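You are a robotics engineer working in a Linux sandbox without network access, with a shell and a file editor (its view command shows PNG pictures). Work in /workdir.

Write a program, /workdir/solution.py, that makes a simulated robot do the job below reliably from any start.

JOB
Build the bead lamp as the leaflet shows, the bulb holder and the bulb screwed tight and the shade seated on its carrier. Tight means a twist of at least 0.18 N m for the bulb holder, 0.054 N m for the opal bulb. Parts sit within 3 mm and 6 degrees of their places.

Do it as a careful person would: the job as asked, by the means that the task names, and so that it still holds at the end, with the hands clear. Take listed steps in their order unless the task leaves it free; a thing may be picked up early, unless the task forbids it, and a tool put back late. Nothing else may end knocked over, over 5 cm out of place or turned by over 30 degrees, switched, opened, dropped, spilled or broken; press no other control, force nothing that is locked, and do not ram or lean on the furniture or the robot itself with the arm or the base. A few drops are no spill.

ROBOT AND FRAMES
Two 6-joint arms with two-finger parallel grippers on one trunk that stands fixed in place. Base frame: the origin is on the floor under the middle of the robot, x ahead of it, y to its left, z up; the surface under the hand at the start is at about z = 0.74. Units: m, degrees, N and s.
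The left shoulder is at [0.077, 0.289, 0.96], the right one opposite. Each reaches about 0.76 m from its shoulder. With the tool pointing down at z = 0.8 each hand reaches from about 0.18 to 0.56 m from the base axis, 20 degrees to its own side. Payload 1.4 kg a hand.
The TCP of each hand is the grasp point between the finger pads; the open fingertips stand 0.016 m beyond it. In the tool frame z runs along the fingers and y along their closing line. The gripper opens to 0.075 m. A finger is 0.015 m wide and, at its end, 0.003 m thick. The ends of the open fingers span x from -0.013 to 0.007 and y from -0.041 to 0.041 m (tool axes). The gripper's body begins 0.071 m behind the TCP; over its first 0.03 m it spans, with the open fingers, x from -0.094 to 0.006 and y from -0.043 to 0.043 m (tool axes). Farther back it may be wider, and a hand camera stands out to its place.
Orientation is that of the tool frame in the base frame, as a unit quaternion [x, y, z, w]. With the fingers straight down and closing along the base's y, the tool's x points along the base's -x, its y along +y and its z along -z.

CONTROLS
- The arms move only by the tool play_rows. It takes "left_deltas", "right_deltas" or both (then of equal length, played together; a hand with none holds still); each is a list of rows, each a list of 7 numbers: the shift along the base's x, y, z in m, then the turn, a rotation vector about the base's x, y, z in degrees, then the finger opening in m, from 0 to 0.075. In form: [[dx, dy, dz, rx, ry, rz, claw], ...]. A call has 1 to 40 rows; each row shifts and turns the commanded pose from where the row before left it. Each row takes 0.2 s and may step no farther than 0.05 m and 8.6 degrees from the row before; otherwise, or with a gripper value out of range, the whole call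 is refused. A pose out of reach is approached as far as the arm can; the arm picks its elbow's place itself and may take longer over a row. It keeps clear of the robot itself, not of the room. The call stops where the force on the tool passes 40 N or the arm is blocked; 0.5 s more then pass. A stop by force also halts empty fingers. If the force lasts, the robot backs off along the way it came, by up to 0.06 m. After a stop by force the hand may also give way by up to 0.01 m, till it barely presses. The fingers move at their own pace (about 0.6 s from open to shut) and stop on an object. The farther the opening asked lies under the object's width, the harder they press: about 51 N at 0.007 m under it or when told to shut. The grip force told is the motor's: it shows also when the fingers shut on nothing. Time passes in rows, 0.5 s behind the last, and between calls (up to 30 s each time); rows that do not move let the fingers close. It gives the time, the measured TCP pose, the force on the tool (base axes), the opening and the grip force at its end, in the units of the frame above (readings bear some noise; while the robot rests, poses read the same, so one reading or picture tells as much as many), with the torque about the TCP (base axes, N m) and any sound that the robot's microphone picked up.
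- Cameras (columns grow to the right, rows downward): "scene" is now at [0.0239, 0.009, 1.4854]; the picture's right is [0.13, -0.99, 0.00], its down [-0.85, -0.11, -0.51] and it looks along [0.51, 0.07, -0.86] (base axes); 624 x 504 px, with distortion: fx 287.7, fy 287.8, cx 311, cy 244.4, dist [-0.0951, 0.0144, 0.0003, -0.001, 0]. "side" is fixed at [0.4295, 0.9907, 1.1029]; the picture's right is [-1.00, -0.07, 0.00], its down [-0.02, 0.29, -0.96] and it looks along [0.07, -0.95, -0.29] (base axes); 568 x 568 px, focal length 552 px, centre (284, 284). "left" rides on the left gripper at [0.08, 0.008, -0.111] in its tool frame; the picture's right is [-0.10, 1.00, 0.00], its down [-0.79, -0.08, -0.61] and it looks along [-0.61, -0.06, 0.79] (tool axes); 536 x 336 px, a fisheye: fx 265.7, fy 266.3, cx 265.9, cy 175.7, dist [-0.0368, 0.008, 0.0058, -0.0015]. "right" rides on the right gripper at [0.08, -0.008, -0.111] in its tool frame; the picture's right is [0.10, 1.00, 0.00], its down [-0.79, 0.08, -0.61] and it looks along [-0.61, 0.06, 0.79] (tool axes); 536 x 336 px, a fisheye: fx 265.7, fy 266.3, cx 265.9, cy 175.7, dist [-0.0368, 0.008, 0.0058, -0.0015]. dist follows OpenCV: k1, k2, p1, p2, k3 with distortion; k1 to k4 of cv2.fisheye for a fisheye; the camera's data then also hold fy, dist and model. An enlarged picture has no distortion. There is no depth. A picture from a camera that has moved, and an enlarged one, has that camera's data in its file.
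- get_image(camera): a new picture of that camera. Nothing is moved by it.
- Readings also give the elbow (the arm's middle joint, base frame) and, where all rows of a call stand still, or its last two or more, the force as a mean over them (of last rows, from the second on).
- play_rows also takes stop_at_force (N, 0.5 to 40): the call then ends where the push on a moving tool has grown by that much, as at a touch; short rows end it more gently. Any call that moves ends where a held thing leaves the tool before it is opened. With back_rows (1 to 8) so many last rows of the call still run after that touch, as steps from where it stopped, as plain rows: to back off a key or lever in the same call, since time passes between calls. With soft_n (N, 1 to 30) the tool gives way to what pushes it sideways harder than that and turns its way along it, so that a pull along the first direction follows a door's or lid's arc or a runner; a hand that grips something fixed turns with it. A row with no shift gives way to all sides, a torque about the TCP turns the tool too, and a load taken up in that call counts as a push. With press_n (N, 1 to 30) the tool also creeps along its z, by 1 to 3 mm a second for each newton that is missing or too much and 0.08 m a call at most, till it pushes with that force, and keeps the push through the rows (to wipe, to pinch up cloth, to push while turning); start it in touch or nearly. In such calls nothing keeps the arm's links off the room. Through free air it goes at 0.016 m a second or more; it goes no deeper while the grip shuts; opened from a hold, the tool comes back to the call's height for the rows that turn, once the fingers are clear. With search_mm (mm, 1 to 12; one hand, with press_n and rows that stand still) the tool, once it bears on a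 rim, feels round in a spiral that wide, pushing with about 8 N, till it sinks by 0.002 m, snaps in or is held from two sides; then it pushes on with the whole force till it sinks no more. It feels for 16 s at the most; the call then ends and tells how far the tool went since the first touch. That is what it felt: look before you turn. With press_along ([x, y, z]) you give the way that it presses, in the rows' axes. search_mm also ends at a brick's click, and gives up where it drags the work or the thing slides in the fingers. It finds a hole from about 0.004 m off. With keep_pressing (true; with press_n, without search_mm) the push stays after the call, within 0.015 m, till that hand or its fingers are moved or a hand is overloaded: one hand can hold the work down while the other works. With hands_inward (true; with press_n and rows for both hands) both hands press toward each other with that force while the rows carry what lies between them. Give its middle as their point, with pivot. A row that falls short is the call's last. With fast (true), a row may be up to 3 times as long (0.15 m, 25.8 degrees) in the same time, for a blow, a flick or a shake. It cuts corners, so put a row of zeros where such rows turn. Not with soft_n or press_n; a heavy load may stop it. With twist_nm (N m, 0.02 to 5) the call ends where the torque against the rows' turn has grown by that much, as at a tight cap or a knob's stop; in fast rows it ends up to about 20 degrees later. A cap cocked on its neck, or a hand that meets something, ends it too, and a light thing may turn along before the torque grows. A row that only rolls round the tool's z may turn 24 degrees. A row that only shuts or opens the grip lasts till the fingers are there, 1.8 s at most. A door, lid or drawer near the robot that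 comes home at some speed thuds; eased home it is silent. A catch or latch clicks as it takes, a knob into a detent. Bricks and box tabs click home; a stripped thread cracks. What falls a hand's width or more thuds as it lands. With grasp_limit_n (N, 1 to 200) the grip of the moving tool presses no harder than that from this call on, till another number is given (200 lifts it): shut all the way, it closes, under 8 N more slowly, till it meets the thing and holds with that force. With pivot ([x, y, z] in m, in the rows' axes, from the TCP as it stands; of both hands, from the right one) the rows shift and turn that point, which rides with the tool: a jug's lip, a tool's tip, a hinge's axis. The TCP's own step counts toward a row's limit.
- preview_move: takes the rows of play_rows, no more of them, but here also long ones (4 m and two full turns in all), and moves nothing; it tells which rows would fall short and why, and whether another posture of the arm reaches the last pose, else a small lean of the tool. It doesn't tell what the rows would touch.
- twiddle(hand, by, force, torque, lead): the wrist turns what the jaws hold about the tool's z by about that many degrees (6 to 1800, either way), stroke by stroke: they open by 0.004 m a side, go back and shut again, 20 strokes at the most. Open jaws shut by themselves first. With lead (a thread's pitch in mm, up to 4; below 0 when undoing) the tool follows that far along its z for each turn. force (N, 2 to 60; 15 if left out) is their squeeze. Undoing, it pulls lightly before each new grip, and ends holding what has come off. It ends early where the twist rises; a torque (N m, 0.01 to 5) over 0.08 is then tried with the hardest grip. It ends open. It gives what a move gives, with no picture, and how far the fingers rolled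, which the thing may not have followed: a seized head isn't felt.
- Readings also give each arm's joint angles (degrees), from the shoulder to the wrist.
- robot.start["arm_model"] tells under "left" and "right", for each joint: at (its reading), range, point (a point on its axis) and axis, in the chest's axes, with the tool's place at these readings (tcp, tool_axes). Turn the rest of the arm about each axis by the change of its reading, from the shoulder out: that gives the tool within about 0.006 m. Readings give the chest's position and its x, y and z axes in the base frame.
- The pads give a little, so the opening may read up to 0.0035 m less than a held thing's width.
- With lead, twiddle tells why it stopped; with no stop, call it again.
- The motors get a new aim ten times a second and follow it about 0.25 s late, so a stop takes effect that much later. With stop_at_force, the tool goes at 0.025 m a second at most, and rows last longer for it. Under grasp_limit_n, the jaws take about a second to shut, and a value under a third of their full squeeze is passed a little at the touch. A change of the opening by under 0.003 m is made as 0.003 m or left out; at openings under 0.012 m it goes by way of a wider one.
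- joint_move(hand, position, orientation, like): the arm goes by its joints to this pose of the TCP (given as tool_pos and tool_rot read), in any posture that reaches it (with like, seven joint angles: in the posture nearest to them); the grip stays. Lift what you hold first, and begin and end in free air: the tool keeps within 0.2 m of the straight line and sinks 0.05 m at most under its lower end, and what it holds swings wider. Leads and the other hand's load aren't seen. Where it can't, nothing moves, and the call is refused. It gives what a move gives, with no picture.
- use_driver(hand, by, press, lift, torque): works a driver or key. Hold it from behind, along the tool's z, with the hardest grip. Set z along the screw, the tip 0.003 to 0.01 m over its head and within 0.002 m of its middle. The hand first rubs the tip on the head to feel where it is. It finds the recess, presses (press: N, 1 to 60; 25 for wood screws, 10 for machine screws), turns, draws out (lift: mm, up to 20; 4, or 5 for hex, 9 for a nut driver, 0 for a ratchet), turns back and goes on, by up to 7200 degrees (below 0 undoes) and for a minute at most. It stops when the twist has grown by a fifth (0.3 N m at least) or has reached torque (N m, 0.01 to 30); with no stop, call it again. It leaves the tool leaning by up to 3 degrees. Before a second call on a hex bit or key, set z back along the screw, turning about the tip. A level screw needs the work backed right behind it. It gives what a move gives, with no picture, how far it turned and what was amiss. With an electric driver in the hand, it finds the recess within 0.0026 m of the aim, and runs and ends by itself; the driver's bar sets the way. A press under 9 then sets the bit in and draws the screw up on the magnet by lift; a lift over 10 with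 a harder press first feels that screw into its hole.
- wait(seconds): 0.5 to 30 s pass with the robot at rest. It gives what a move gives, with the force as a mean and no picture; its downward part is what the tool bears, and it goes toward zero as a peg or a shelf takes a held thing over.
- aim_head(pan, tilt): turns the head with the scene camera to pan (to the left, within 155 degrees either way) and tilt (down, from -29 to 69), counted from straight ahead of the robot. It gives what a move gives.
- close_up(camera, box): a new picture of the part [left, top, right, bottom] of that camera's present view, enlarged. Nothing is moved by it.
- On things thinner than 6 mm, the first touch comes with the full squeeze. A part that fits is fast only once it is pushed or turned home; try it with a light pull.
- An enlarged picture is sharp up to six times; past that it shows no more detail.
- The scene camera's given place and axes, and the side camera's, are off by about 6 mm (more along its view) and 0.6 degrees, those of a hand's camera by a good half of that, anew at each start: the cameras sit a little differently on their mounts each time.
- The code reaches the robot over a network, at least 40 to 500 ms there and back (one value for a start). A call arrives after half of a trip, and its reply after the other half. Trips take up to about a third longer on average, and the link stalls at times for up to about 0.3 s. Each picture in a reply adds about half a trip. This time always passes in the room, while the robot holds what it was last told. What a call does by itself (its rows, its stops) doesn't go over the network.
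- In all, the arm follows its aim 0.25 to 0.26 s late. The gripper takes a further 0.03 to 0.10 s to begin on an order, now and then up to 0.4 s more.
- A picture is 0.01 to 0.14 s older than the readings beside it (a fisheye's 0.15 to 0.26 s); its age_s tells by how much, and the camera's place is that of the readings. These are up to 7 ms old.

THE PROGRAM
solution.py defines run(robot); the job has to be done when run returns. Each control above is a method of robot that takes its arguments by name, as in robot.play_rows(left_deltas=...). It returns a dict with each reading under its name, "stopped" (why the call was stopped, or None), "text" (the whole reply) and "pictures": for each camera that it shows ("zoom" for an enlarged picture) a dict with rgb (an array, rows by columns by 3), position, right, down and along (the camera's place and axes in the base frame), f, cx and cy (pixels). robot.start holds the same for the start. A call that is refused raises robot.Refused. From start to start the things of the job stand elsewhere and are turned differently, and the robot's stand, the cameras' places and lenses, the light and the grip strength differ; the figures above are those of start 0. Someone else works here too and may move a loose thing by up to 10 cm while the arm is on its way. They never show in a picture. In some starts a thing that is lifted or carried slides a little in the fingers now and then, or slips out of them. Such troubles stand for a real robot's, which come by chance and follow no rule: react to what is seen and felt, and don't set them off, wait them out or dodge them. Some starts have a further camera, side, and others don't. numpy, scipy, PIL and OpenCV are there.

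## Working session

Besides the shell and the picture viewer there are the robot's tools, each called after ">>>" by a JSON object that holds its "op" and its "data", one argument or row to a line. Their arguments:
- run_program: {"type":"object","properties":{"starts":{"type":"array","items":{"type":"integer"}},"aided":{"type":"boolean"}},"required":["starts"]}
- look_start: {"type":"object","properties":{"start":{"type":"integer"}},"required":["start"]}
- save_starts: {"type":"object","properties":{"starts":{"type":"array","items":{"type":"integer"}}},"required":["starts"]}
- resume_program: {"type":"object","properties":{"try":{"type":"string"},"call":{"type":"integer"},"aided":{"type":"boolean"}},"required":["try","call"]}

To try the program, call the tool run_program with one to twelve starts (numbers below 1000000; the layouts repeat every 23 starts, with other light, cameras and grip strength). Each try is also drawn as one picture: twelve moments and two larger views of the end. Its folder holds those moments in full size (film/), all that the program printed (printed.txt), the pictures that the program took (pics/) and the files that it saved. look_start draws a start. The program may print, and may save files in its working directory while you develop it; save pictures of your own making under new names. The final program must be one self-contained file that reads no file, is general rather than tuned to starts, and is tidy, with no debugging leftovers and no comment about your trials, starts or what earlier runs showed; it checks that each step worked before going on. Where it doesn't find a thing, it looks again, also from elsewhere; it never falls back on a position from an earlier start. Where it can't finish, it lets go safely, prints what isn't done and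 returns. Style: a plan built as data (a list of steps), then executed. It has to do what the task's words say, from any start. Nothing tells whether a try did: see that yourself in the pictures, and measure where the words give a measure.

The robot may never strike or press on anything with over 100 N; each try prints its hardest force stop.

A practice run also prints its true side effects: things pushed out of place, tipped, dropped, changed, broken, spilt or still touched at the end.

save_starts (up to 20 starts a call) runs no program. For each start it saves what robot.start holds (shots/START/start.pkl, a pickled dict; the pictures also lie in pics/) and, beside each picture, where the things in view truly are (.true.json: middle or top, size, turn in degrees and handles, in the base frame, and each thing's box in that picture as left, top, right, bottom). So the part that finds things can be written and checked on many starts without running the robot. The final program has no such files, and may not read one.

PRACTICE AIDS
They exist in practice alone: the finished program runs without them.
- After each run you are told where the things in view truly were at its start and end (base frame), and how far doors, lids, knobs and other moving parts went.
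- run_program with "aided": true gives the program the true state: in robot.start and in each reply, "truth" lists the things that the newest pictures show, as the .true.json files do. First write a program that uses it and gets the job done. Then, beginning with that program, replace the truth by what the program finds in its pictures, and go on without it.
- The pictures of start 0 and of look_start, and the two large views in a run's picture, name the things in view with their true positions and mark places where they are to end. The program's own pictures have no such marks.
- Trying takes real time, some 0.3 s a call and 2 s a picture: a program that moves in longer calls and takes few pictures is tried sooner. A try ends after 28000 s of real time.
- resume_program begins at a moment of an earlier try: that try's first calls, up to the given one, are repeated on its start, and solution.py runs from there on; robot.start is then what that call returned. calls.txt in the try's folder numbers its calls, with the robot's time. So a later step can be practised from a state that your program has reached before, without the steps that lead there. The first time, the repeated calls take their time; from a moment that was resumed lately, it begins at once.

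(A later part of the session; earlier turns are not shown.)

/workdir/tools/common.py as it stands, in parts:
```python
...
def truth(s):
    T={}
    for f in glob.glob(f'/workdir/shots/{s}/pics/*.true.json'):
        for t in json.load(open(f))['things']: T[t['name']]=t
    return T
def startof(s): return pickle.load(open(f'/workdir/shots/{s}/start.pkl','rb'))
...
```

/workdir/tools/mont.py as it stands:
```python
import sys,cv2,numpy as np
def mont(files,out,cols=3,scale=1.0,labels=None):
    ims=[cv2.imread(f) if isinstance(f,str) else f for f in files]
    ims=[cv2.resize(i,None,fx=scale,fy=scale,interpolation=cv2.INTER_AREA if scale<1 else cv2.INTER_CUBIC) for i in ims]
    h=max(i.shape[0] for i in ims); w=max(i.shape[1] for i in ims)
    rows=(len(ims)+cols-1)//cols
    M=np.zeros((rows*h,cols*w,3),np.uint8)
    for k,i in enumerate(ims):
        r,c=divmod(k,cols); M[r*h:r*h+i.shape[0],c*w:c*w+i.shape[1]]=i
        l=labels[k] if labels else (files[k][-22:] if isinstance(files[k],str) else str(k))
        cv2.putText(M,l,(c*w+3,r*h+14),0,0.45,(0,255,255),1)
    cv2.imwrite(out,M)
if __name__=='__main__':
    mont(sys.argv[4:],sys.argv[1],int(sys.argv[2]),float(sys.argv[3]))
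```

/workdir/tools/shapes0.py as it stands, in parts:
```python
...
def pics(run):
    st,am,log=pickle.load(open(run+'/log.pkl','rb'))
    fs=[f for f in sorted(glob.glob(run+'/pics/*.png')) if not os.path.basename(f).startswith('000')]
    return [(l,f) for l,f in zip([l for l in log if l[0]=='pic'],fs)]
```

```bash
cd /workdir; cat src/d_fit.py; cat tools/common.py
```

```text
from c_shapes import *


def outline(view, thing, others=(), spacing=5.0, most=90):
    """Visible edge points of a thing: world points, pixels, outward normals, colour names."""
    M = inv(view.T) @ thing.T
    eye = inv(M)[:3, 3]
    found = []
    for piece in thing.pieces:
        if piece.facing is not None and piece.facing @ unit(eye - piece.middle) < 0.2:
            continue
        Pc = apply(M, piece.points)
        if Pc[:, 2].min() < 0.012:
            continue
        ring = cv2.convexHull((1000 * Pc[:, :2] / Pc[:, 2:]).astype(np.float32), returnPoints=False)[:, 0]
        ring = np.r_[ring, ring[0]]
        uv = view.pixels(Pc[ring])
        length = np.r_[0, np.cumsum(np.linalg.norm(np.diff(uv, axis=0), axis=1) + 1e-9)]
        count = int(np.clip(length[-1] / spacing, 8, most))
        s = (np.arange(count) + 0.37) * length[-1] / count
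        P, before, after = (np.stack([np.interp(s + d, length, piece.points[ring, k], period=length[-1])
                                      for k in range(3)], 1) for d in (0, -1.5, 1.5))
        tangent = view.pixels(apply(M, after)) - view.pixels(apply(M, before))
        normal = tangent[:, ::-1] * [1, -1] / (np.linalg.norm(tangent, axis=1, keepdims=True) + 1e-9)
        keep = view.inside(view.pixels(apply(M, P)), 4)
        for other in thing.pieces:
            if other is not piece and other.facing is None:
                mark = piece.facing is not None
                keep &= ~other.hides(eye, P + 0.002 * piece.facing if mark else P, -0.0001 if mark else 0.0004)
        found.append((P[keep], normal[keep], np.full(keep.sum(), piece.colour, object)))
    if not found:
        return np.zeros((0, 3)), np.zeros((0, 2)), np.zeros((0, 2)), np.zeros(0, object)
    P, normal, colour = (np.concatenate(part) for part in zip(*found))
    P = apply(thing.T, P)
    keep = np.ones(len(P), bool)
    rays = P - view.T[:3, 3]
    rays /= np.linalg.norm(rays, axis=1, keepdims=True)
    for other in others:
        if other is thing:
            continue
        back = inv(other.T)
        for piece in other.pieces:
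            if piece.facing is None:
                towards = apply(other.T, piece.middle) - view.T[:3, 3]
                near = keep & (towards @ towards - (rays @ towards) ** 2 < (piece.radius + 0.004) ** 2)
                if near.any():
                    margin = 0.002 if piece.colour == "robot" else 0.0005
                    keep[near] = ~piece.hides(apply(back, view.T[:3, 3]), apply(back, P[near]), margin)
    return P[keep], view.project(P[keep]), normal[keep], colour[keep]


def sample(image, uv):
    uv = uv.astype(np.float32)
    flat = uv.reshape(len(uv), -1, 2)
    out = cv2.remap(image, flat[..., 0], flat[..., 1], cv2.INTER_LINEAR, borderMode=cv2.BORDER_REPLICATE)
    return out.reshape(uv.shape[:-1] + image.shape[2:])


def snap(view, uv, normal, colour, reach):
    """For each edge point: the offset (px) of the likeliest edge along its normal, and its quality."""
    half = int(reach) + 7
    s = np.arange(-half, half + 1.0)
    tangent = normal[:, ::-1] * [1, -1]
    line = uv[:, None] + s[None, :, None] * normal[:, None]
    colours = np.mean([sample(view.image, line + k * tangent[:, None]) for k in (-2, -1, 0, 1, 2)], 0)
    slope = ndimage.gaussian_filter1d(colours, 1.0, axis=1, order=1)
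    edge = np.linalg.norm(slope / colours.mean(1, keepdims=True) @ TONES, axis=2)
    within = view.tones(np.roll(ndimage.uniform_filter1d(colours, 3, axis=1), 3, axis=1))
    quality = edge / (edge + EDGE)
    for name in set(colour):
        quality[colour == name] *= likeness(within[colour == name], name)
    peak = (edge >= np.roll(edge, 1, 1)) & (edge > np.roll(edge, -1, 1)) & (np.abs(s) <= reach + 0.5)
    best = np.argmax(peak * quality * np.exp(-0.5 * (s / reach) ** 2), 1).clip(1, 2 * half - 1)
    rows = np.arange(len(uv))
    a, b, c = (edge[rows, best + k] for k in (-1, 0, 1))
    offset = s[best] + np.clip(0.5 * (a - c) / np.minimum(a - 2 * b + c, -1e-9), -0.5, 0.5)
    return offset, (peak * quality)[rows, best]


def slide(view, uv, normal, colour, reach):
    """The shift (px) of a whole outline that fits the picture best, and its score."""
    k = max(1.0, reach / 18)
    small = cv2.resize(view.image, None, fx=1 / k, fy=1 / k, interpolation=cv2.INTER_AREA)
    tones = view.tones(cv2.GaussianBlur(small, (0, 0), 0.9))
    gx, gy = (cv2.Sobel(tones, -1, i, 1 - i, scale=0.125) for i in (1, 0))
    n = int(reach / k) + 1
    like = {name: likeness(tones, name).astype(np.float32) for name in set(colour)}
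    size = (2 * n + 1, 2 * n + 1)
    total = np.zeros(size)
    step = max(1, len(uv) // 120)
    for p, d, name in zip(((uv + 0.5) / k - 0.5)[::step], normal[::step], colour[::step]):
        ex, ey = (cv2.getRectSubPix(g, size, tuple(p)) for g in (gx, gy))
        across, along = (np.linalg.norm(ex * a + ey * b, axis=2) for a, b in (d, (-d[1], d[0])))
        edge = np.maximum(across - along, 0)
        total += edge / (edge + EDGE) * cv2.getRectSubPix(like[name], size, tuple(p - 2 * d))
    total /= len(uv[::step])
    gy, gx = np.mgrid[-n:n + 1, -n:n + 1]
    i = np.argmax(total * (1 - 0.15 * (gx * gx + gy * gy) / n ** 2))
    return np.array([gx.flat[i], gy.flat[i]]) * k, total.flat[i]


class Free:
    """Views and things that may move together: about a point, by so many m and degrees along axes."""

    def __init__(self, members, point, shift, turn, axes=None):
        self.members, self.point = members, np.array(point, float)
        self.axes = np.eye(3) if axes is None else axes.copy()
        self.sigma = np.r_[np.broadcast_to(shift, 3), np.radians(np.broadcast_to(turn, 3))]
        self.x = np.zeros(6)
        self.cov = np.diag(self.sigma ** 2)

    def move(self, dx):
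        self.x += dx
        shift, R = self.axes @ (dx * self.sigma)[:3], rot(self.axes @ (dx * self.sigma)[3:])
        for member in self.members:
            member.T = pose(R, self.point + shift - R @ self.point) @ member.T
        self.point = self.point + shift


def edge_rows(view, thing, frees, P, normal):
    """How the edge points move along their normals (px) with each freedom."""
    uv = view.project(P)
    g = np.stack([((view.project(P + 1e-5 * e) - uv) * normal).sum(1) for e in np.eye(3)], 1) / 1e-5
    rows = []
    for free in frees:
        sign = any(m is thing for m in free.members) - any(m is view for m in free.members)
        rows.append(sign * free.sigma * np.c_[g @ free.axes, np.cross(P - free.point, g) @ free.axes])
    return np.hstack(rows), np.linalg.norm(g, axis=1)


def fit(pairs, frees, others=(), search=0.0, reaches=(0.004, 0.002, 0.001, 0.0006)):
    """Move the freedoms till each (view, thing) pair's outline lies on the picture's edges.

    With search (m), each outline is first slid to its best place that near. Gives for
    each pair the share of its outline that was met, and the number of its points."""
    for reach in ([search] if search else []) + list(reaches):
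        sliding = search and reach == search
        J, r, w, scale, spans = [], [], [], [], []
        for view, thing in pairs:
            P, uv, normal, colour = outline(view, thing, others)
            spans.append(len(P) if len(P) >= 8 else 0)
            if not spans[-1]:
                continue
            rows, gain = edge_rows(view, thing, frees, P, normal)
            gain = np.median(gain)
            if sliding:
                shift, score = slide(view, uv, normal, colour, reach * gain)
                offset, quality = normal @ shift, np.full(len(P), score)
                spread = max(2.0, 0.15 * reach * gain)
            else:
                pixels = float(np.clip(reach * gain, 2.5, 40))
                offset, quality = snap(view, uv, normal, colour, pixels)
                spread = pixels / 3
            noise = math.hypot(0.35, 0.00012 * gain) * max(1.0, math.sqrt(len(P) / 25))
            J.append(rows)
            r.append(offset)
            w.append(np.c_[quality, np.full(len(P), noise ** -2)])
            scale.append(np.full(len(P), spread))
        if not J:
            return [(0.0, 0)] * len(pairs)
        J, r, w, scale = np.vstack(J), np.concatenate(r), np.vstack(w), np.concatenate(scale)
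        x = np.concatenate([free.x for free in frees])
        dx = np.zeros(len(x))
        for widen in (8, 4, 2, 1, 1, 0.7) if sliding else (2, 1, 1, 0.7):
            weight = w[:, 0] ** 2 * w[:, 1] / (1 + ((r - J @ dx) / (scale * widen)) ** 2) ** 2
            H = (J.T * weight) @ J + np.eye(len(x))
            dx = np.linalg.solve(H, (J.T * weight) @ r - x)
        cov = np.linalg.inv(H)
        for i, free in enumerate(frees):
            free.move(dx[6 * i:6 * i + 6])
            free.cov = cov[6 * i:6 * i + 6, 6 * i:6 * i + 6] * np.outer(free.sigma, free.sigma)
    met = (w[:, 0] > 0.3) & (np.abs(r - J @ dx) < np.maximum(1.2 * scale, 1.0))
    return [(float(part.mean()) if len(part) else 0.0, len(part)) for part in np.split(met, np.cumsum(spans)[:-1])]
import sys;sys.path.insert(0,'/workdir/src');sys.path.insert(0,'/workdir/tools')
import json,glob,pickle,os
from b_view import *
from mont import mont
np.set_printoptions(precision=4,suppress=True,linewidth=170)
def loadpic(path):
    path=path.replace('.png','').replace('.json','')
    d=json.load(open(path+'.json'));d['rgb']=cv2.imread(path+'.png')[:,:,::-1];return d
def truth(s):
    T={}
    for f in glob.glob(f'/workdir/shots/{s}/pics/*.true.json'):
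        for t in json.load(open(f))['things']: T[t['name']]=t
    return T
def startof(s): return pickle.load(open(f'/workdir/shots/{s}/start.pkl','rb'))
def lastrun(k=1): return sorted(glob.glob('/workdir/runs/*'))[-k]
```

```bash
cd /workdir; cat tools/t7.py; echo ------; cat tools/t8.py; echo -----; cat tools/hand0.py; echo ----; cat tools/shapes0.py; echo; cat tools/mont.py
```

```text
from hand0 import *
out=pickle.load(open('tools/handposes.pkl','rb'))
def torques(K,q):
    T,P,A=K.chain(q)
    ms=[(1,(P[1]+P[2])/2,1.4),(2,(P[2]+P[3])/2,1.0),(3,P[4],0.45),(4,P[5],0.4),(5,apply(T,[-0.04,0,-0.085]),0.6)]
    return np.array([sum(np.cross(p-P[j],[0,0,-9.81*m])@A[j] for k,p,m in ms if k>=j) for j in range(6)])
for s in(5,18):
  for h in('left','right'):
    K=Kinematics(startof(s),h);D=[o for o in out if o[0]==s and o[1]==h and o[7]>=6]
    for model in('off','off+mount','off+mount+sag','off+mount+sag+back','off+mount+sag+base','off+mount+sag+back+base','off+mount+sag+gsign','off+mount+sag+scale'):
        sig=np.r_[[.05]*6,[.003 if 'mount' in model else 1e-9]*3,[.007 if 'mount' in model else 1e-9]*3,[.005 if 'sag' in model else 1e-9]*6,[.005 if 'back' in model or 'gsign' in model or 'scale' in model else 1e-9]*6,[.005 if 'base' in model else 1e-9]*3,[.01 if 'base' in model else 1e-9]*3]
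        def errs(x):
            p=x*sig;R=[]
            for _,_,q,dq,Tr,Tm,cov,*_ in D:
                tq=torques(K,q)
                ex=np.sign(dq) if 'back' in model else np.tanh(tq/.1) if 'gsign' in model else 3*(q-np.radians([0,20,90,60,90,0]))
                T=pose(rot(p[27:30]),p[24:27]+K.points[0]-rot(p[27:30])@K.points[0])@K.forward(q+p[:6]+p[12:18]*tq+p[18:24]*ex)@pose(rot(p[9:12]),p[6:9])
                E=inv(T)@Tm;R.append(np.r_[E[:3,3],rotvec(E[:3,:3])])
            return np.array(R)
        W=[np.linalg.cholesky(np.linalg.inv(o[6]+np.diag(np.r_[[.0003]*3,[.001]*3]**2))).T for o in D]
        f=lambda x:np.r_[np.concatenate([w@e for w,e in zip(W,errs(x))]),x]
        r=least_squares(f,np.zeros(30),loss='soft_l1',max_nfev=15);e=errs(r.x);p=r.x*sig
        print(s,h,'%-26s'%model,'mm',(np.sqrt((e[:,:3]**2).mean(0))*1e3).round(2),'deg',np.degrees(np.sqrt((e[:,3:]**2).mean(0))).round(2),round(r.cost))
        if model in('off+mount+sag+back','off+mount+sag+base'): print('      off',np.degrees(p[:6]).round(1),'mount',(p[6:9]*1e3).round(1),np.degrees(p[9:12]).round(1),'sag',np.degrees(p[12:18]).round(2),'back',np.degrees(p[18:24]).round(2),'base',(p[24:27]*1e3).round(1),np.degrees(p[27:]).round(2))
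------
from hand0 import *
from scipy.spatial import cKDTree
def mk(p,op=0.075):
    o=[]
    for s in(1,-1):
        secs=[(p['zt'],p['lo0'],p['hi0'],p['t0']),(13,p['lo1'],p['hi1'],p['t1']),(-28,p['lo2'],p['hi2'],p['t2'])]
        pts=[[x,s*(op*500+p['y']+y),z] for z,lo,hi,t in secs for x,y in((lo,0),(hi,0),(hi,t),(lo,2.5))]
        o.append(Piece(np.array(pts)/1000,'robot'))
        secs=[(-28,p['lo2'],p['hi2'],p['t2']),(-62,p['lo3'],p['hi2'],p['t3'])]
        pts=[[x,s*(op*500+p['y']+y),z] for z,lo,hi,t in secs for x,y in((lo,0),(hi,0),(hi,t),(lo,2.5))]
        o.append(Piece(np.array(pts)/1000,'robot'))
    return o
p=dict(zt=16,lo0=-6,hi0=4.5,t0=2,lo1=-9,hi1=6,t1=3,lo2=-40,hi2=7,t2=14,lo3=-70,t3=23,y=0);ks=list(p);p0=dict(p)
obs=[]
for s in range(23):
    d=startof(s)
    for h in('left','right'):
        v=View(d['pictures'][h]);v.table=tablecol(v);obs.append((v,toolT(d,h)))
for it in range(5):
    H=np.eye(len(ks))/1.5**2;g=np.array([(p0[k]-p[k])/1.5**2 for k in ks]);X=[];ims=[];sc=[]
    for v,T in obs:
        v.T=v.given.copy();th=Thing('h',mk(p),T);fr=Free([v],v.T[:3,3],0.002,0.2,T[:3,:3])
        sc.append(fit([(v,th)],[fr],search=0.008,reaches=(0.003,0.002,0.001))[0][0]);X.append((inv(T)@v.T@inv(v.given)@T)[:3,3])
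        P,uv,nr,col=outline(v,th);ok=apply(inv(T),P)[:,2]>-0.055;P,uv,nr,col=P[ok],uv[ok],nr[ok],col[ok]
        Jp,gain=edge_rows(v,th,[fr],P,nr);off,q=snap(v,uv,nr,col,4);J=[]
        for k in ks:
            p2=dict(p);p2[k]+=.1;_,u2,n2,_=outline(v,Thing('h',mk(p2),T),(),0.7,2000)
            dd,i=cKDTree(np.c_[u2,n2*8]).query(np.c_[uv,nr*8]);J.append(np.where(dd<2,((u2[i]-uv)*n2[i]).sum(1)/.1,0))
        J=np.array(J).T;w=q**2/(1+(off/1.5)**2)**2
        A=np.linalg.inv((Jp.T*w)@Jp+np.eye(6));B=(Jp.T*w)@J
        H+=(J.T*w)@J-B.T@A@B;g+=(J.T*w)@off-B.T@A@((Jp.T*w)@off-fr.x)
        if len(ims)<2: ims.append(draw(v,[th],scale=2)[240:,150:950])
    for k,x in zip(ks,np.linalg.solve(H,g)): p[k]+=x
    X=np.array(X)*1e3;print({k:round(float(x),1) for k,x in p.items()},X.mean(0).round(1),X.std(0).round(1),np.percentile(sc,[0,50]).round(2))
mont(ims,'view/a.png',2,1)
-----
from shapes0 import *
NAMES={'weighted lamp foot':'foot','blue lamp bead':'blue','cream lamp bead':'cream','red lamp bead':'red','green lamp bead':'green','brass shade carrier':'carrier','coiled rope shade':'shade','bulb holder':'holder','opal bulb':'bulb','drilled bulb block':'block'}
HH=dict(foot=85,blue=19,cream=16.5,red=14.5,green=12,carrier=8,shade=66,holder=21,bulb=35,block=11)
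def truethings(T,skip=('holder','bulb')):
    return {NAMES[n]:Thing(NAMES[n],SHAPES[NAMES[n]],truepose(t,HH[NAMES[n]])) for n,t in T.items() if n in NAMES and NAMES[n] not in skip}
def toolT(r,s): return pose(Rotation.from_quat(r[s+'_tool_rot']).as_matrix(),r[s+'_tool_pos'])
def fingers(op,tb=23):
    o=[]
    for s in(1,-1):
        pts=[[x,s*(op*500+y),z] for x,z,t in((7,16,3),(-8,16,3),(-38,-25,3),(-66,-51,3),(-66,-62,tb),(7,-62,tb)) for y in(0,t)]
        o.append(Piece(np.array(pts)/1000,'robot'))
    return o
def mount(s,h):
    d=startof(s);return inv(toolT(d,h))@View(d['pictures'][h]).T
def tablecol(v):
    X,Y=np.meshgrid(np.arange(.32,.62,.01),np.arange(-.45,.6,.01))
    P=np.c_[X.ravel(),Y.ravel(),0*X.ravel()+.74];uv=v.project(P);ok=v.inside(uv,10)&(apply(inv(v.T),P)[:,2]>0.05)
    t=np.log(sample(v.image,uv[ok]))@TONES;t=t[(t[:,0]>np.percentile(t[:,0],80)-.45)]
    return np.median(t,0).astype(np.float32)
----
from common import *
from d_fit import *
def bead(R,H,c):
    tt=np.sin(np.linspace(-np.pi/2,np.pi/2,33))
    return lambda p:[lathe([(p['R']*(1-p['k']*t*t-p['k2']*(1-np.sqrt(1-min(abs(t),1)**p['n']))),H/2*(1+t)) for t in tt],c),disc(p['h'],H-p['d'],'hole')]
def carrier(p):
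    o=[lathe([(p['R'],0),(p['R'],p['H']-.7),(p['R']-.7,p['H'])],'brass'),disc(p['h'],p['H'],'hole')]
    for t in(0,90,180,270):
        o+=[prism([(10,0),(p['L'],0),(p['L'],p['t']),(10,p['t'])],-p['w'],p['w'],'brass',t),
            prism([(p['L']-3,p['t']),(p['L'],0),(p['L2'],p['H2']),(p['L2']-3,p['H2']+.5)],-p['w'],p['w'],'brass',t)]
    return o
M={'weighted lamp foot':(lambda p:[lathe([(p['R']-1,0),(p['R'],1),(p['R'],p['H']-p['c']),(p['R']-p['c'],p['H'])],'foot'),lathe([(p['r'],p['H']),(p['r'],169),(p['r']-1,170)],'brass')],dict(R=66,H=18,c=1,r=4.7),85),
'blue lamp bead':(bead(29,38,'blue'),dict(R=28.7,n=4,k=0.08,k2=0.3,h=5.5,d=1.5),19),'cream lamp bead':(bead(26,33,'cream'),dict(R=25.7,n=4,k=0.08,k2=0.3,h=5.5,d=1.5),16.5),
'red lamp bead':(bead(23,29,'red'),dict(R=22.7,n=4,k=0.08,k2=0.3,h=5.5,d=1.5),14.5),'green lamp bead':(bead(20,24,'green'),dict(R=19.7,n=4,k=0.08,k2=0.3,h=5.5,d=1.5),12),
'brass shade carrier':(carrier,dict(R=13,H=15,h=6,L=83,t=3,w=4,L2=87.5,H2=15),8),
'coiled rope shade':(lambda p:[lathe([(p['R']-2,0),(p['R'],3),(p['r'],p['z'])],'rope'),lathe([(p['r2'],p['z']),(p['r3'],130),(p['r3']-2,132)],'rope'),disc(p['h'],132,'hole')],dict(R=79,r=24,z=118,r2=23,r3=25,h=21),66),
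'bulb holder':(lambda p:[lathe([(p['r0'],0),(p['R'],p['z1']),(p['R'],p['z2'])],'brass'),lathe([(p['R2'],p['z2']),(p['R2'],42)],'black'),disc(p['h'],p['d'],'hole',-1)],dict(r0=10.5,R=13.5,z1=5,z2=13,R2=13.2,h=5,d=.5),21),
'opal bulb':(lambda p:[lathe(oval(p['R'],p['R'],47.5,2),'opal'),lathe([(p['r1'],p['z1']),(p['r2'],p['z1']+3),(p['r3'],31)],'opal'),lathe([(p['r0'],0),(p['r'],3),(p['r'],p['z1'])],'steel')],dict(R=22.5,r1=7,z1=17,r2=9,r3=13,r0=3,r=6.9),35)}
def truepose(t,h):
    R=rot(UP*np.radians(t['yaw']))@rot([0,np.radians(t['tilt']),0])
    return pose(R,np.array(t['centre'])-R[:,2]*h/1000)
def draw(v,things,others=(),scale=1,im=None):
    im=cv2.resize(v.rgb[:,:,::-1].copy(),None,fx=scale,fy=scale,interpolation=cv2.INTER_CUBIC)
    for t in things:
        for p in outline(v,t,others)[1]: cv2.circle(im,tuple(((p+.5)*scale*16-8).astype(int)),14,(0,255,0),-1,cv2.LINE_AA,4)
    return im
def pics(run):
    st,am,log=pickle.load(open(run+'/log.pkl','rb'))
    fs=[f for f in sorted(glob.glob(run+'/pics/*.png')) if not os.path.basename(f).startswith('000')]
    return [(l,f) for l,f in zip([l for l in log if l[0]=='pic'],fs)]

import sys,cv2,numpy as np
def mont(files,out,cols=3,scale=1.0,labels=None):
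    ims=[cv2.imread(f) if isinstance(f,str) else f for f in files]
    ims=[cv2.resize(i,None,fx=scale,fy=scale,interpolation=cv2.INTER_AREA if scale<1 else cv2.INTER_CUBIC) for i in ims]
    h=max(i.shape[0] for i in ims); w=max(i.shape[1] for i in ims)
    rows=(len(ims)+cols-1)//cols
    M=np.zeros((rows*h,cols*w,3),np.uint8)
    for k,i in enumerate(ims):
        r,c=divmod(k,cols); M[r*h:r*h+i.shape[0],c*w:c*w+i.shape[1]]=i
        l=labels[k] if labels else (files[k][-22:] if isinstance(files[k],str) else str(k))
        cv2.putText(M,l,(c*w+3,r*h+14),0,0.45,(0,255,255),1)
    cv2.imwrite(out,M)
if __name__=='__main__':
    mont(sys.argv[4:],sys.argv[1],int(sys.argv[2]),float(sys.argv[3]))
```

```bash
cd /workdir; cat exp/collect.py; python3 -c "
import sys;sys.path.insert(0,'tools')
from common import *
s=startof(0)
print({k:(v if k not in('pictures','text') else '...') for k,v in s.items()})
print(s['text'])
print(truth(0))
"
```

```text
import pickle
def tool(yaw,pitch=0,az=None):
    R=rot([0,0,yaw])@np.diag([-1.,1,-1])
    az=yaw if az is None else az
    return rot(-pitch*np.array([-np.sin(az),np.cos(az),0]))@R
def run(robot):
    rng=np.random.default_rng(1)
    log=[];st={'r':robot.start}
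    K={s:Kinematics(robot.start,s) for s in('left','right')}
    def meas(s): r=st['r'];return pose(Rotation.from_quat(r[s+'_tool_rot']).as_matrix(),r[s+'_tool_pos'])
    def qs(s): return np.radians(st['r'][s+'_joint angles'])[Kinematics.JOINTS]
    cmd={s:meas(s) for s in K}
    def slim(r): return {k:v for k,v in r.items() if k not in('pictures','text','arm_model')}
    def goq(s,q1):
        q0,_=K[s].inverse(cmd[s],qs(s))
        n=int(np.abs(q1-q0).max()/np.radians(4.5))+2
        rows=[]
        for i in range(1,n+1):
            T=K[s].forward(q0+(q1-q0)*i/n)
            rows.append(list(T[:3,3]-cmd[s][:3,3])+list(np.degrees(rotvec(T[:3,:3]@cmd[s][:3,:3].T)))+[0.075]);cmd[s]=T
        rows+=[[0]*6+[0.075]]*2
        for i in range(0,len(rows),40):
            st['r']=robot.play_rows(**{s+'_deltas':[[float(x) for x in r] for r in rows[i:i+40]]})
            if st['r']['stopped']: print('stopped',st['r']['stopped'])
        log.append(('move',s,cmd[s].copy(),slim(st['r'])))
    def pic(cam,box=None,name=''):
        r=robot.get_image(camera=cam) if box is None else robot.close_up(camera=cam,box=[int(b) for b in box])
        p=list(r['pictures'].values())[0]
        st['n']=st.get('n',0)+1
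        log.append(('pic',cam,name,st['n'],slim(r)))
        return View(p)
    park={'left':np.radians([-55,-15,112,80,90,0]),'right':np.radians([-40,-15,112,80,90,0])}
    for s in K: goq(s,park[s])
    robot.aim_head(pan=5,tilt=60)
    things={}
    for cam in('scene','side'):
        v=pic(cam,name='full')
        for t in log[-1][4]['truth']: things[t['name']]=t
        for t in things.values():
            c=np.array(t['centre']);uv=v.project(c);s=max(t['size'])*0.7*v.f/apply(inv(v.T),c)[2];s=max(s,v.height/14)
            box=[max(0,uv[0]-s),max(0,uv[1]-s),min(v.width,uv[0]+s),min(v.height,uv[1]+s)]
            if box[2]-box[0]>20 and box[3]-box[1]>20: pic(cam,box,t['name'])
    for s in K:
        base=K[s].points[0]
        n=0
        while n<14:
            p=np.array([rng.uniform(0.27,0.5),rng.uniform(-0.12,0.35)*(1 if s=='left' else -0.7),rng.uniform(0.96,1.02)])
            az=np.arctan2(p[1]-base[1],p[0]-base[0])
            R=tool(az+rng.uniform(-1.7,1.7),rng.uniform(0,0.6),az+rng.uniform(-1.5,1.5))
            q,m=K[s].inverse(pose(R,p),np.radians([0,20,90,60,90,0]),80)
            if m>1e-3 or (q>K[s].high-0.06).any() or (q<K[s].low+0.06).any(): continue
            q0=qs(s)
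            if min(K[s].forward(q0+(q-q0)*t)[2,3] for t in np.linspace(0,1,10))<0.955: continue
            goq(s,q);n+=1
            pic(s,name='full');pic(s,[70,0,466,248],'wide')
        goq(s,park[s])
    pickle.dump((slim(robot.start),robot.start['arm_model'],log),open('log.pkl','wb'))
{'stopped': None, 'text': '...', 't': 0.0, 'left_tool_pos': [0.3147, 0.1074, 0.9654], 'left_tool_rot': [0.004, 1.0, -0.005, 0.0], 'left_force': [-0.5, -0.1, -0.1], 'left_moment': [-0.02, 0.0, 0.01], 'left_opening': 0.075, 'left_gripper_force': 0.0, 'left_joint angles': [32.6, 18.1, 0.0, 86.8, 74.7, 89.5, 32.2], 'left_elbow': [0.1459, 0.2449, 1.2111], 'right_tool_pos': [0.2956, -0.1542, 1.0149], 'right_tool_rot': [-0.001, 1.0, 0.004, -0.001], 'right_force': [-0.3, -0.2, -0.1], 'right_moment': [0.01, 0.0, 0.0], 'right_opening': 0.075, 'right_gripper_force': 0.0, 'right_joint angles': [27.3, 9.8, 0.0, 86.0, 84.1, 89.6, 27.2], 'right_elbow': [0.1181, -0.2698, 1.22], 'chest position': [0.0, 0.0001, 0.96], 'chest axes': [[1.0, -0.0004, 0.0], [0.0004, 1.0, 0.0], [0.0, 0.0, 1.0]], 'head pan, tilt': [7.3, 59.3], 'pictures': '...', 'arm_model': {'left': {'at': [32.61, 18.09, 0.0, 86.85, 74.73, 89.47, 32.18], 'range': [[-148.0, 173.0], [-88.0, 118.0], [0.0, 0.0], [2.0, 175.0], [-88.0, 88.0], [2.0, 178.0], [-118.0, 118.0]], 'point': [[0.06, 0.3, -0.0409], [0.0768, 0.2892, 0.0], [0.0768, 0.2892, 0.0], [0.1459, 0.245, 0.251], [0.3583, 0.1091, 0.2458], [0.392, 0.0876, 0.172], [0.3587, 0.1085, 0.1365]], 'axis': [[0.0, 0.0, -1.0], [0.5389, 0.8424, 0.0], [0.0, 0.0, 0.0], [0.5389, 0.8424, 0.0], [0.5389, 0.8424, 0.0], [0.8424, -0.5389, 0.0059], [0.0001, 0.011, 0.9999]], 'slides': [False, False, False, False, False, False, False], 'tcp': [0.3147, 0.1074, 0.0055], 'tool_axes': [[-1.0, 0.0075, 0.0], [0.0075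, 0.9999, -0.011], [-0.0001, -0.011, -0.9999]]}, 'right': {'at': [27.34, 9.83, 0.0, 85.96, 84.09, 89.55, 27.24], 'range': [[-148.0, 173.0], [-88.0, 118.0], [0.0, 0.0], [2.0, 175.0], [-88.0, 88.0], [2.0, 178.0], [-118.0, 118.0]], 'point': [[0.06, -0.3, -0.0409], [0.0778, -0.2908, 0.0], [0.0778, -0.2908, 0.0], [0.1178, -0.2701, 0.2601], [0.3397, -0.1554, 0.2951], [0.3749, -0.1372, 0.2212], [0.3398, -0.1551, 0.1858]], 'axis': [[0.0, 0.0, 1.0], [-0.4592, 0.8883, 0.0], [0.0, 0.0, 0.0], [-0.4592, 0.8883, 0.0], [-0.4592, 0.8883, 0.0], [-0.8883, -0.4592, -0.0022], [-0.0016, 0.008, -1.0]], 'slides': [False, False, False, False, False, False, False], 'tcp': [0.2956, -0.1541, 0.0549], 'tool_axes': [[-1.0, -0.0017, 0.0016], [-0.0017, 1.0, 0.008], [-0.0016, 0.008, -1.0]]}}}
t: 0.0
left_tool_pos: [0.3147, 0.1074, 0.9654]
left_tool_rot: [0.004, 1.0, -0.005, 0.0]
left_force: [-0.5, -0.1, -0.1]
left_moment: [-0.02, 0.0, 0.01]
left_opening: 0.075
left_gripper_force: 0.0
left_joint angles: [32.6, 18.1, 0.0, 86.8, 74.7, 89.5, 32.2]
left_elbow: [0.1459, 0.2449, 1.2111]
right_tool_pos: [0.2956, -0.1542, 1.0149]
right_tool_rot: [-0.001, 1.0, 0.004, -0.001]
right_force: [-0.3, -0.2, -0.1]
right_moment: [0.01, 0.0, 0.0]
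right_opening: 0.075
right_gripper_force: 0.0
right_joint angles: [27.3, 9.8, 0.0, 86.0, 84.1, 89.6, 27.2]
right_elbow: [0.1181, -0.2698, 1.22]
chest position: [0.0, 0.0001, 0.96]
chest axes: [[1.0, -0.0004, 0.0], [0.0004, 1.0, 0.0], [0.0, 0.0, 1.0]]
head pan, tilt: [7.3, 59.3]
{'weighted lamp foot': {'name': 'weighted lamp foot', 'centre': [0.561, 0.004, 0.825], 'size': [0.132, 0.132, 0.17], 'yaw': 55.0, 'tilt': 0, 'foot_top_z': [0.74, 0.91], 'box': [211, 178, 263, 293]}, 'blue lamp bead': {'name': 'blue lamp bead', 'centre': [0.383, 0.142, 0.759], 'size': [0.058, 0.058, 0.038], 'yaw': 161.0, 'tilt': 0, 'foot_top_z': [0.74, 0.778], 'box': [280, 90, 324, 135]}, 'cream lamp bead': {'name': 'cream lamp bead', 'centre': [0.41, 0.046, 0.756], 'size': [0.052, 0.052, 0.033], 'yaw': -107.0, 'tilt': 0, 'foot_top_z': [0.74, 0.773], 'box': [215, 117, 252, 155]}, 'red lamp bead': {'name': 'red lamp bead', 'centre': [0.645, 0.151, 0.754], 'size': [0.046, 0.046, 0.029], 'yaw': 28.0, 'tilt': 0, 'foot_top_z': [0.74, 0.769], 'box': [297, 224, 322, 247]}, 'green lamp bead': {'name': 'green lamp bead', 'centre': [0.429, 0.227, 0.752], 'size': [0.04, 0.04, 0.024], 'yaw': 80.0, 'tilt': 0, 'foot_top_z': [0.74, 0.764], 'box': [344, 121, 373, 151]}, 'brass shade carrier': {'name': 'brass shade carrier', 'centre': [0.385, 0.379, 0.748], 'size': [0.175, 0.175, 0.016], 'yaw': -7.0, 'tilt': 0, 'foot_top_z': [0.74, 0.756], 'box': [393, 40, 486, 157]}, 'coiled rope shade': {'name': 'coiled rope shade', 'centre': [0.332, -0.139, 0.806], 'size': [0.158, 0.158, 0.132], 'yaw': 79.0, 'tilt': 0, 'foot_top_z': [0.74, 0.872], 'box': [46, 43, 162, 169]}, 'bulb holder': {'name': 'bulb holder', 'centre': [0.293, 0.142, 0.753], 'size': [0.027, 0.027, 0.042], 'yaw': 37.0, 'tilt': 90, 'foot_top_z': [0.74, 0.767],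 'box': [275, 29, 317, 61]}, 'opal bulb': {'name': 'opal bulb', 'centre': [0.609, -0.236, 0.757], 'size': [0.045, 0.045, 0.07], 'yaw': -102.0, 'tilt': 71, 'foot_top_z': [0.717, 0.797], 'box': [116, 217, 139, 248]}, 'drilled bulb block': {'name': 'drilled bulb block', 'centre': [0.52, -0.18, 0.751], 'size': [0.06, 0.06, 0.022], 'yaw': -90.0, 'tilt': 0, 'foot_top_z': [0.74, 0.762], 'box': [109, 183, 150, 216]}}
```

View /workdir/start0/pics/000_scene.png

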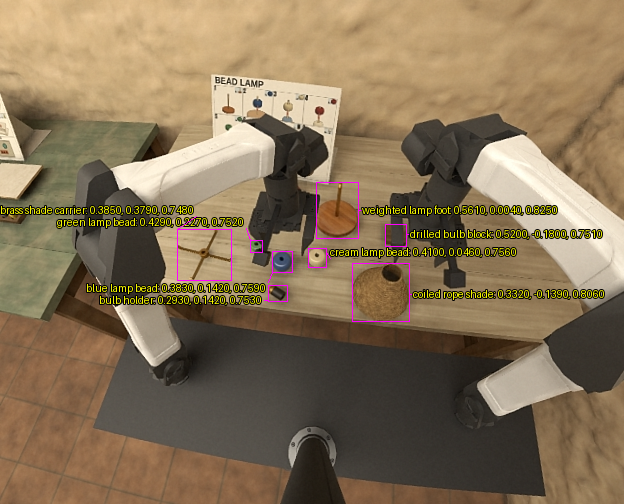

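```bash
cd /workdir; ls runs/005_start5/pics | sed -n 40,60p; cat > /tmp/a.py <<'E'
import sys;sys.path.insert(0,'/workdir/tools')
from hand0 import *
P=pics('runs/005_start5')
for l,f in P[:3]+P[-4:]:
    d=json.load(open(f.replace('.png','.json')));print(l[1:3],d)
for s in (0,3,7,12):
    d=startof(s);print(d['chest position'],d['chest axes'],d['arm_model']['left']['point'][:2],d['arm_model']['right']['point'][:2]);print({k:v for k,v in d['pictures']['left'].items() if k!='rgb'})
st,am,log=pickle.load(open('runs/005_start5/log.pkl','rb'))
print([l for l in log if l[0]=='move'][3][3].keys())
E
python3 /tmp/a.py
```

```text
020_zoom.png
021_zoom.json
021_zoom.png
022_zoom.json
022_zoom.png
023_zoom.json
023_zoom.png
024_zoom.json
024_zoom.png
027_left.json
027_left.png
028_zoom.json
028_zoom.png
031_left.json
031_left.png
032_zoom.json
032_zoom.png
035_left.json
035_left.png
036_zoom.json
036_zoom.png
('scene', 'full') {'position': [0.0232, 0.0061, 1.4845], 'right': [0.0885, -0.9961, 0.0], 'down': [-0.863, -0.0767, -0.4994], 'along': [0.4975, 0.0442, -0.8664], 'f': 330.2, 'cx': 311.0, 'cy': 244.4, 'fy': 330.2, 'dist': [-0.0951, 0.0144, 0.0003, -0.001, 0], 'model': 'radial', 'age_s': 0.126}
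('scene', 'weighted lamp foot') {'position': [0.0232, 0.0061, 1.4845], 'right': [0.0885, -0.9961, 0.0], 'down': [-0.863, -0.0767, -0.4994], 'along': [0.4975, 0.0442, -0.8664], 'f': 1663.7, 'cx': 426.5, 'cy': 378.5, 'age_s': 0.114}
('scene', 'blue lamp bead') {'position': [0.0232, 0.0061, 1.4845], 'right': [0.0885, -0.9961, 0.0], 'down': [-0.863, -0.0767, -0.4994], 'along': [0.4975, 0.0442, -0.8664], 'f': 2268.1, 'cx': 868.0, 'cy': 519.3, 'age_s': 0.125}
('right', 'full') {'position': [0.3492, -0.1047, 1.1085], 'right': [-0.8281, -0.5583, -0.0497], 'down': [-0.5144, 0.7219, 0.4629], 'along': [-0.2226, 0.409, -0.8851], 'f': 265.7, 'cx': 265.9, 'cy': 175.7, 'fy': 266.3, 'dist': [-0.0368, 0.008, 0.0058, -0.0015], 'model': 'fisheye', 'age_s': 0.161}
('right', 'wide') {'position': [0.3492, -0.1047, 1.1085], 'right': [-0.8281, -0.5584, -0.0497], 'down': [-0.5144, 0.7218, 0.463], 'along': [-0.2227, 0.409, -0.885], 'f': 219.5, 'cx': 262.9, 'cy': 347.8, 'age_s': 0.172}
('right', 'full') {'position': [0.4653, -0.0029, 1.0871], 'right': [-0.5903, -0.7184, -0.3679], 'down': [-0.8019, 0.4704, 0.3682], 'along': [-0.0915, 0.5124, -0.8538], 'f': 265.7, 'cx': 265.9, 'cy': 175.7, 'fy': 266.3, 'dist': [-0.0368, 0.008, 0.0058, -0.0015], 'model': 'fisheye', 'age_s': 0.178}
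('right', 'wide') {'position': [0.4653, -0.0029, 1.0871], 'right': [-0.5904, -0.7184, -0.368], 'down': [-0.8019, 0.4704, 0.3682], 'along': [-0.0914, 0.5124, -0.8538], 'f': 219.5, 'cx': 262.9, 'cy': 347.8, 'age_s': 0.166}
[0.0, 0.0001, 0.96] [[1.0, -0.0004, 0.0], [0.0004, 1.0, 0.0], [0.0, 0.0, 1.0]] [[0.06, 0.3, -0.0409], [0.0768, 0.2892, 0.0]] [[0.06, -0.3, -0.0409], [0.0778, -0.2908, 0.0]]
{'position': array([0.2349, 0.1168, 1.0764]), 'right': array([ 0.1069,  0.9942, -0.0109]), 'down': array([ 0.7859, -0.0778,  0.6134]), 'along': array([ 0.609 , -0.0741, -0.7897]), 'f': 265.7, 'cx': 265.9, 'cy': 175.7, 'fy': 266.3, 'dist': array([-0.0368,  0.008 ,  0.0058, -0.0015]), 'model': 'fisheye', 'age_s': 0.214}
[-0.0, -0.0001, 0.9601] [[1.0, 0.0, 0.0], [0.0, 1.0, 0.0], [0.0, 0.0, 1.0]] [[0.06, 0.3, -0.0409], [0.079, 0.2939, 0.0]] [[0.06, -0.3, -0.0409], [0.0766, -0.2888, 0.0]]
{'position': array([0.2623, 0.2028, 1.0761]), 'right': array([ 0.1005,  0.9949, -0.0078]), 'down': array([ 0.787 , -0.0748,  0.6124]), 'along': array([ 0.6087, -0.0676, -0.7906]), 'f': 265.7, 'cx': 265.9, 'cy': 175.7, 'fy': 266.3, 'dist': array([-0.0368,  0.008 ,  0.0058, -0.0015]), 'model': 'fisheye', 'age_s': 0.213}
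[0.0001, -0.0, 0.9599] [[1.0, -0.0004, 0.0], [0.0004, 1.0, 0.0], [0.0, 0.0, 1.0]] [[0.06, 0.3, -0.0409], [0.0792, 0.2945, 0.0]] [[0.06, -0.3, -0.0409], [0.0773, -0.31, 0.0]]
{'position': array([0.2539, 0.2166, 1.0761]), 'right': array([ 0.1014,  0.9948, -0.0101]), 'down': array([ 0.7865, -0.0739,  0.6131]), 'along': array([ 0.6092, -0.0702, -0.7899]), 'f': 265.7, 'cx': 265.9, 'cy': 175.7, 'fy': 266.3, 'dist': array([-0.0368,  0.008 ,  0.0058, -0.0015]), 'model': 'fisheye', 'age_s': 0.173}
[-0.0, -0.0001, 0.9599] [[1.0, -0.0004, 0.0], [0.0004, 1.0, 0.0], [0.0, 0.0, 1.0]] [[0.06, 0.3, -0.0409], [0.0797, 0.2968, 0.0]] [[0.06, -0.3, -0.0409], [0.074, -0.2857, 0.0]]
{'position': array([0.2683, 0.2545, 1.1107]), 'right': array([ 0.1012,  0.9949, -0.0059]), 'down': array([ 0.7822, -0.0759,  0.6184]), 'along': array([ 0.6147, -0.0672, -0.7859]), 'f': 265.7, 'cx': 265.9, 'cy': 175.7, 'fy': 266.3, 'dist': array([-0.0368,  0.008 ,  0.0058, -0.0015]), 'model': 'fisheye', 'age_s': 0.186}
dict_keys(['stopped', 't', 'left_tool_pos', 'left_tool_rot', 'left_force', 'left_mean force', 'left_moment', 'left_opening', 'left_gripper_force', 'left_joint angles', 'left_elbow', 'right_tool_pos', 'right_tool_rot', 'right_force', 'right_mean force', 'right_moment', 'right_opening', 'right_gripper_force', 'right_joint angles', 'right_elbow', "left joints allow a turn about the tool's z of", 'chest position', 'chest axes', 'head pan, tilt', 'truth'])
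```

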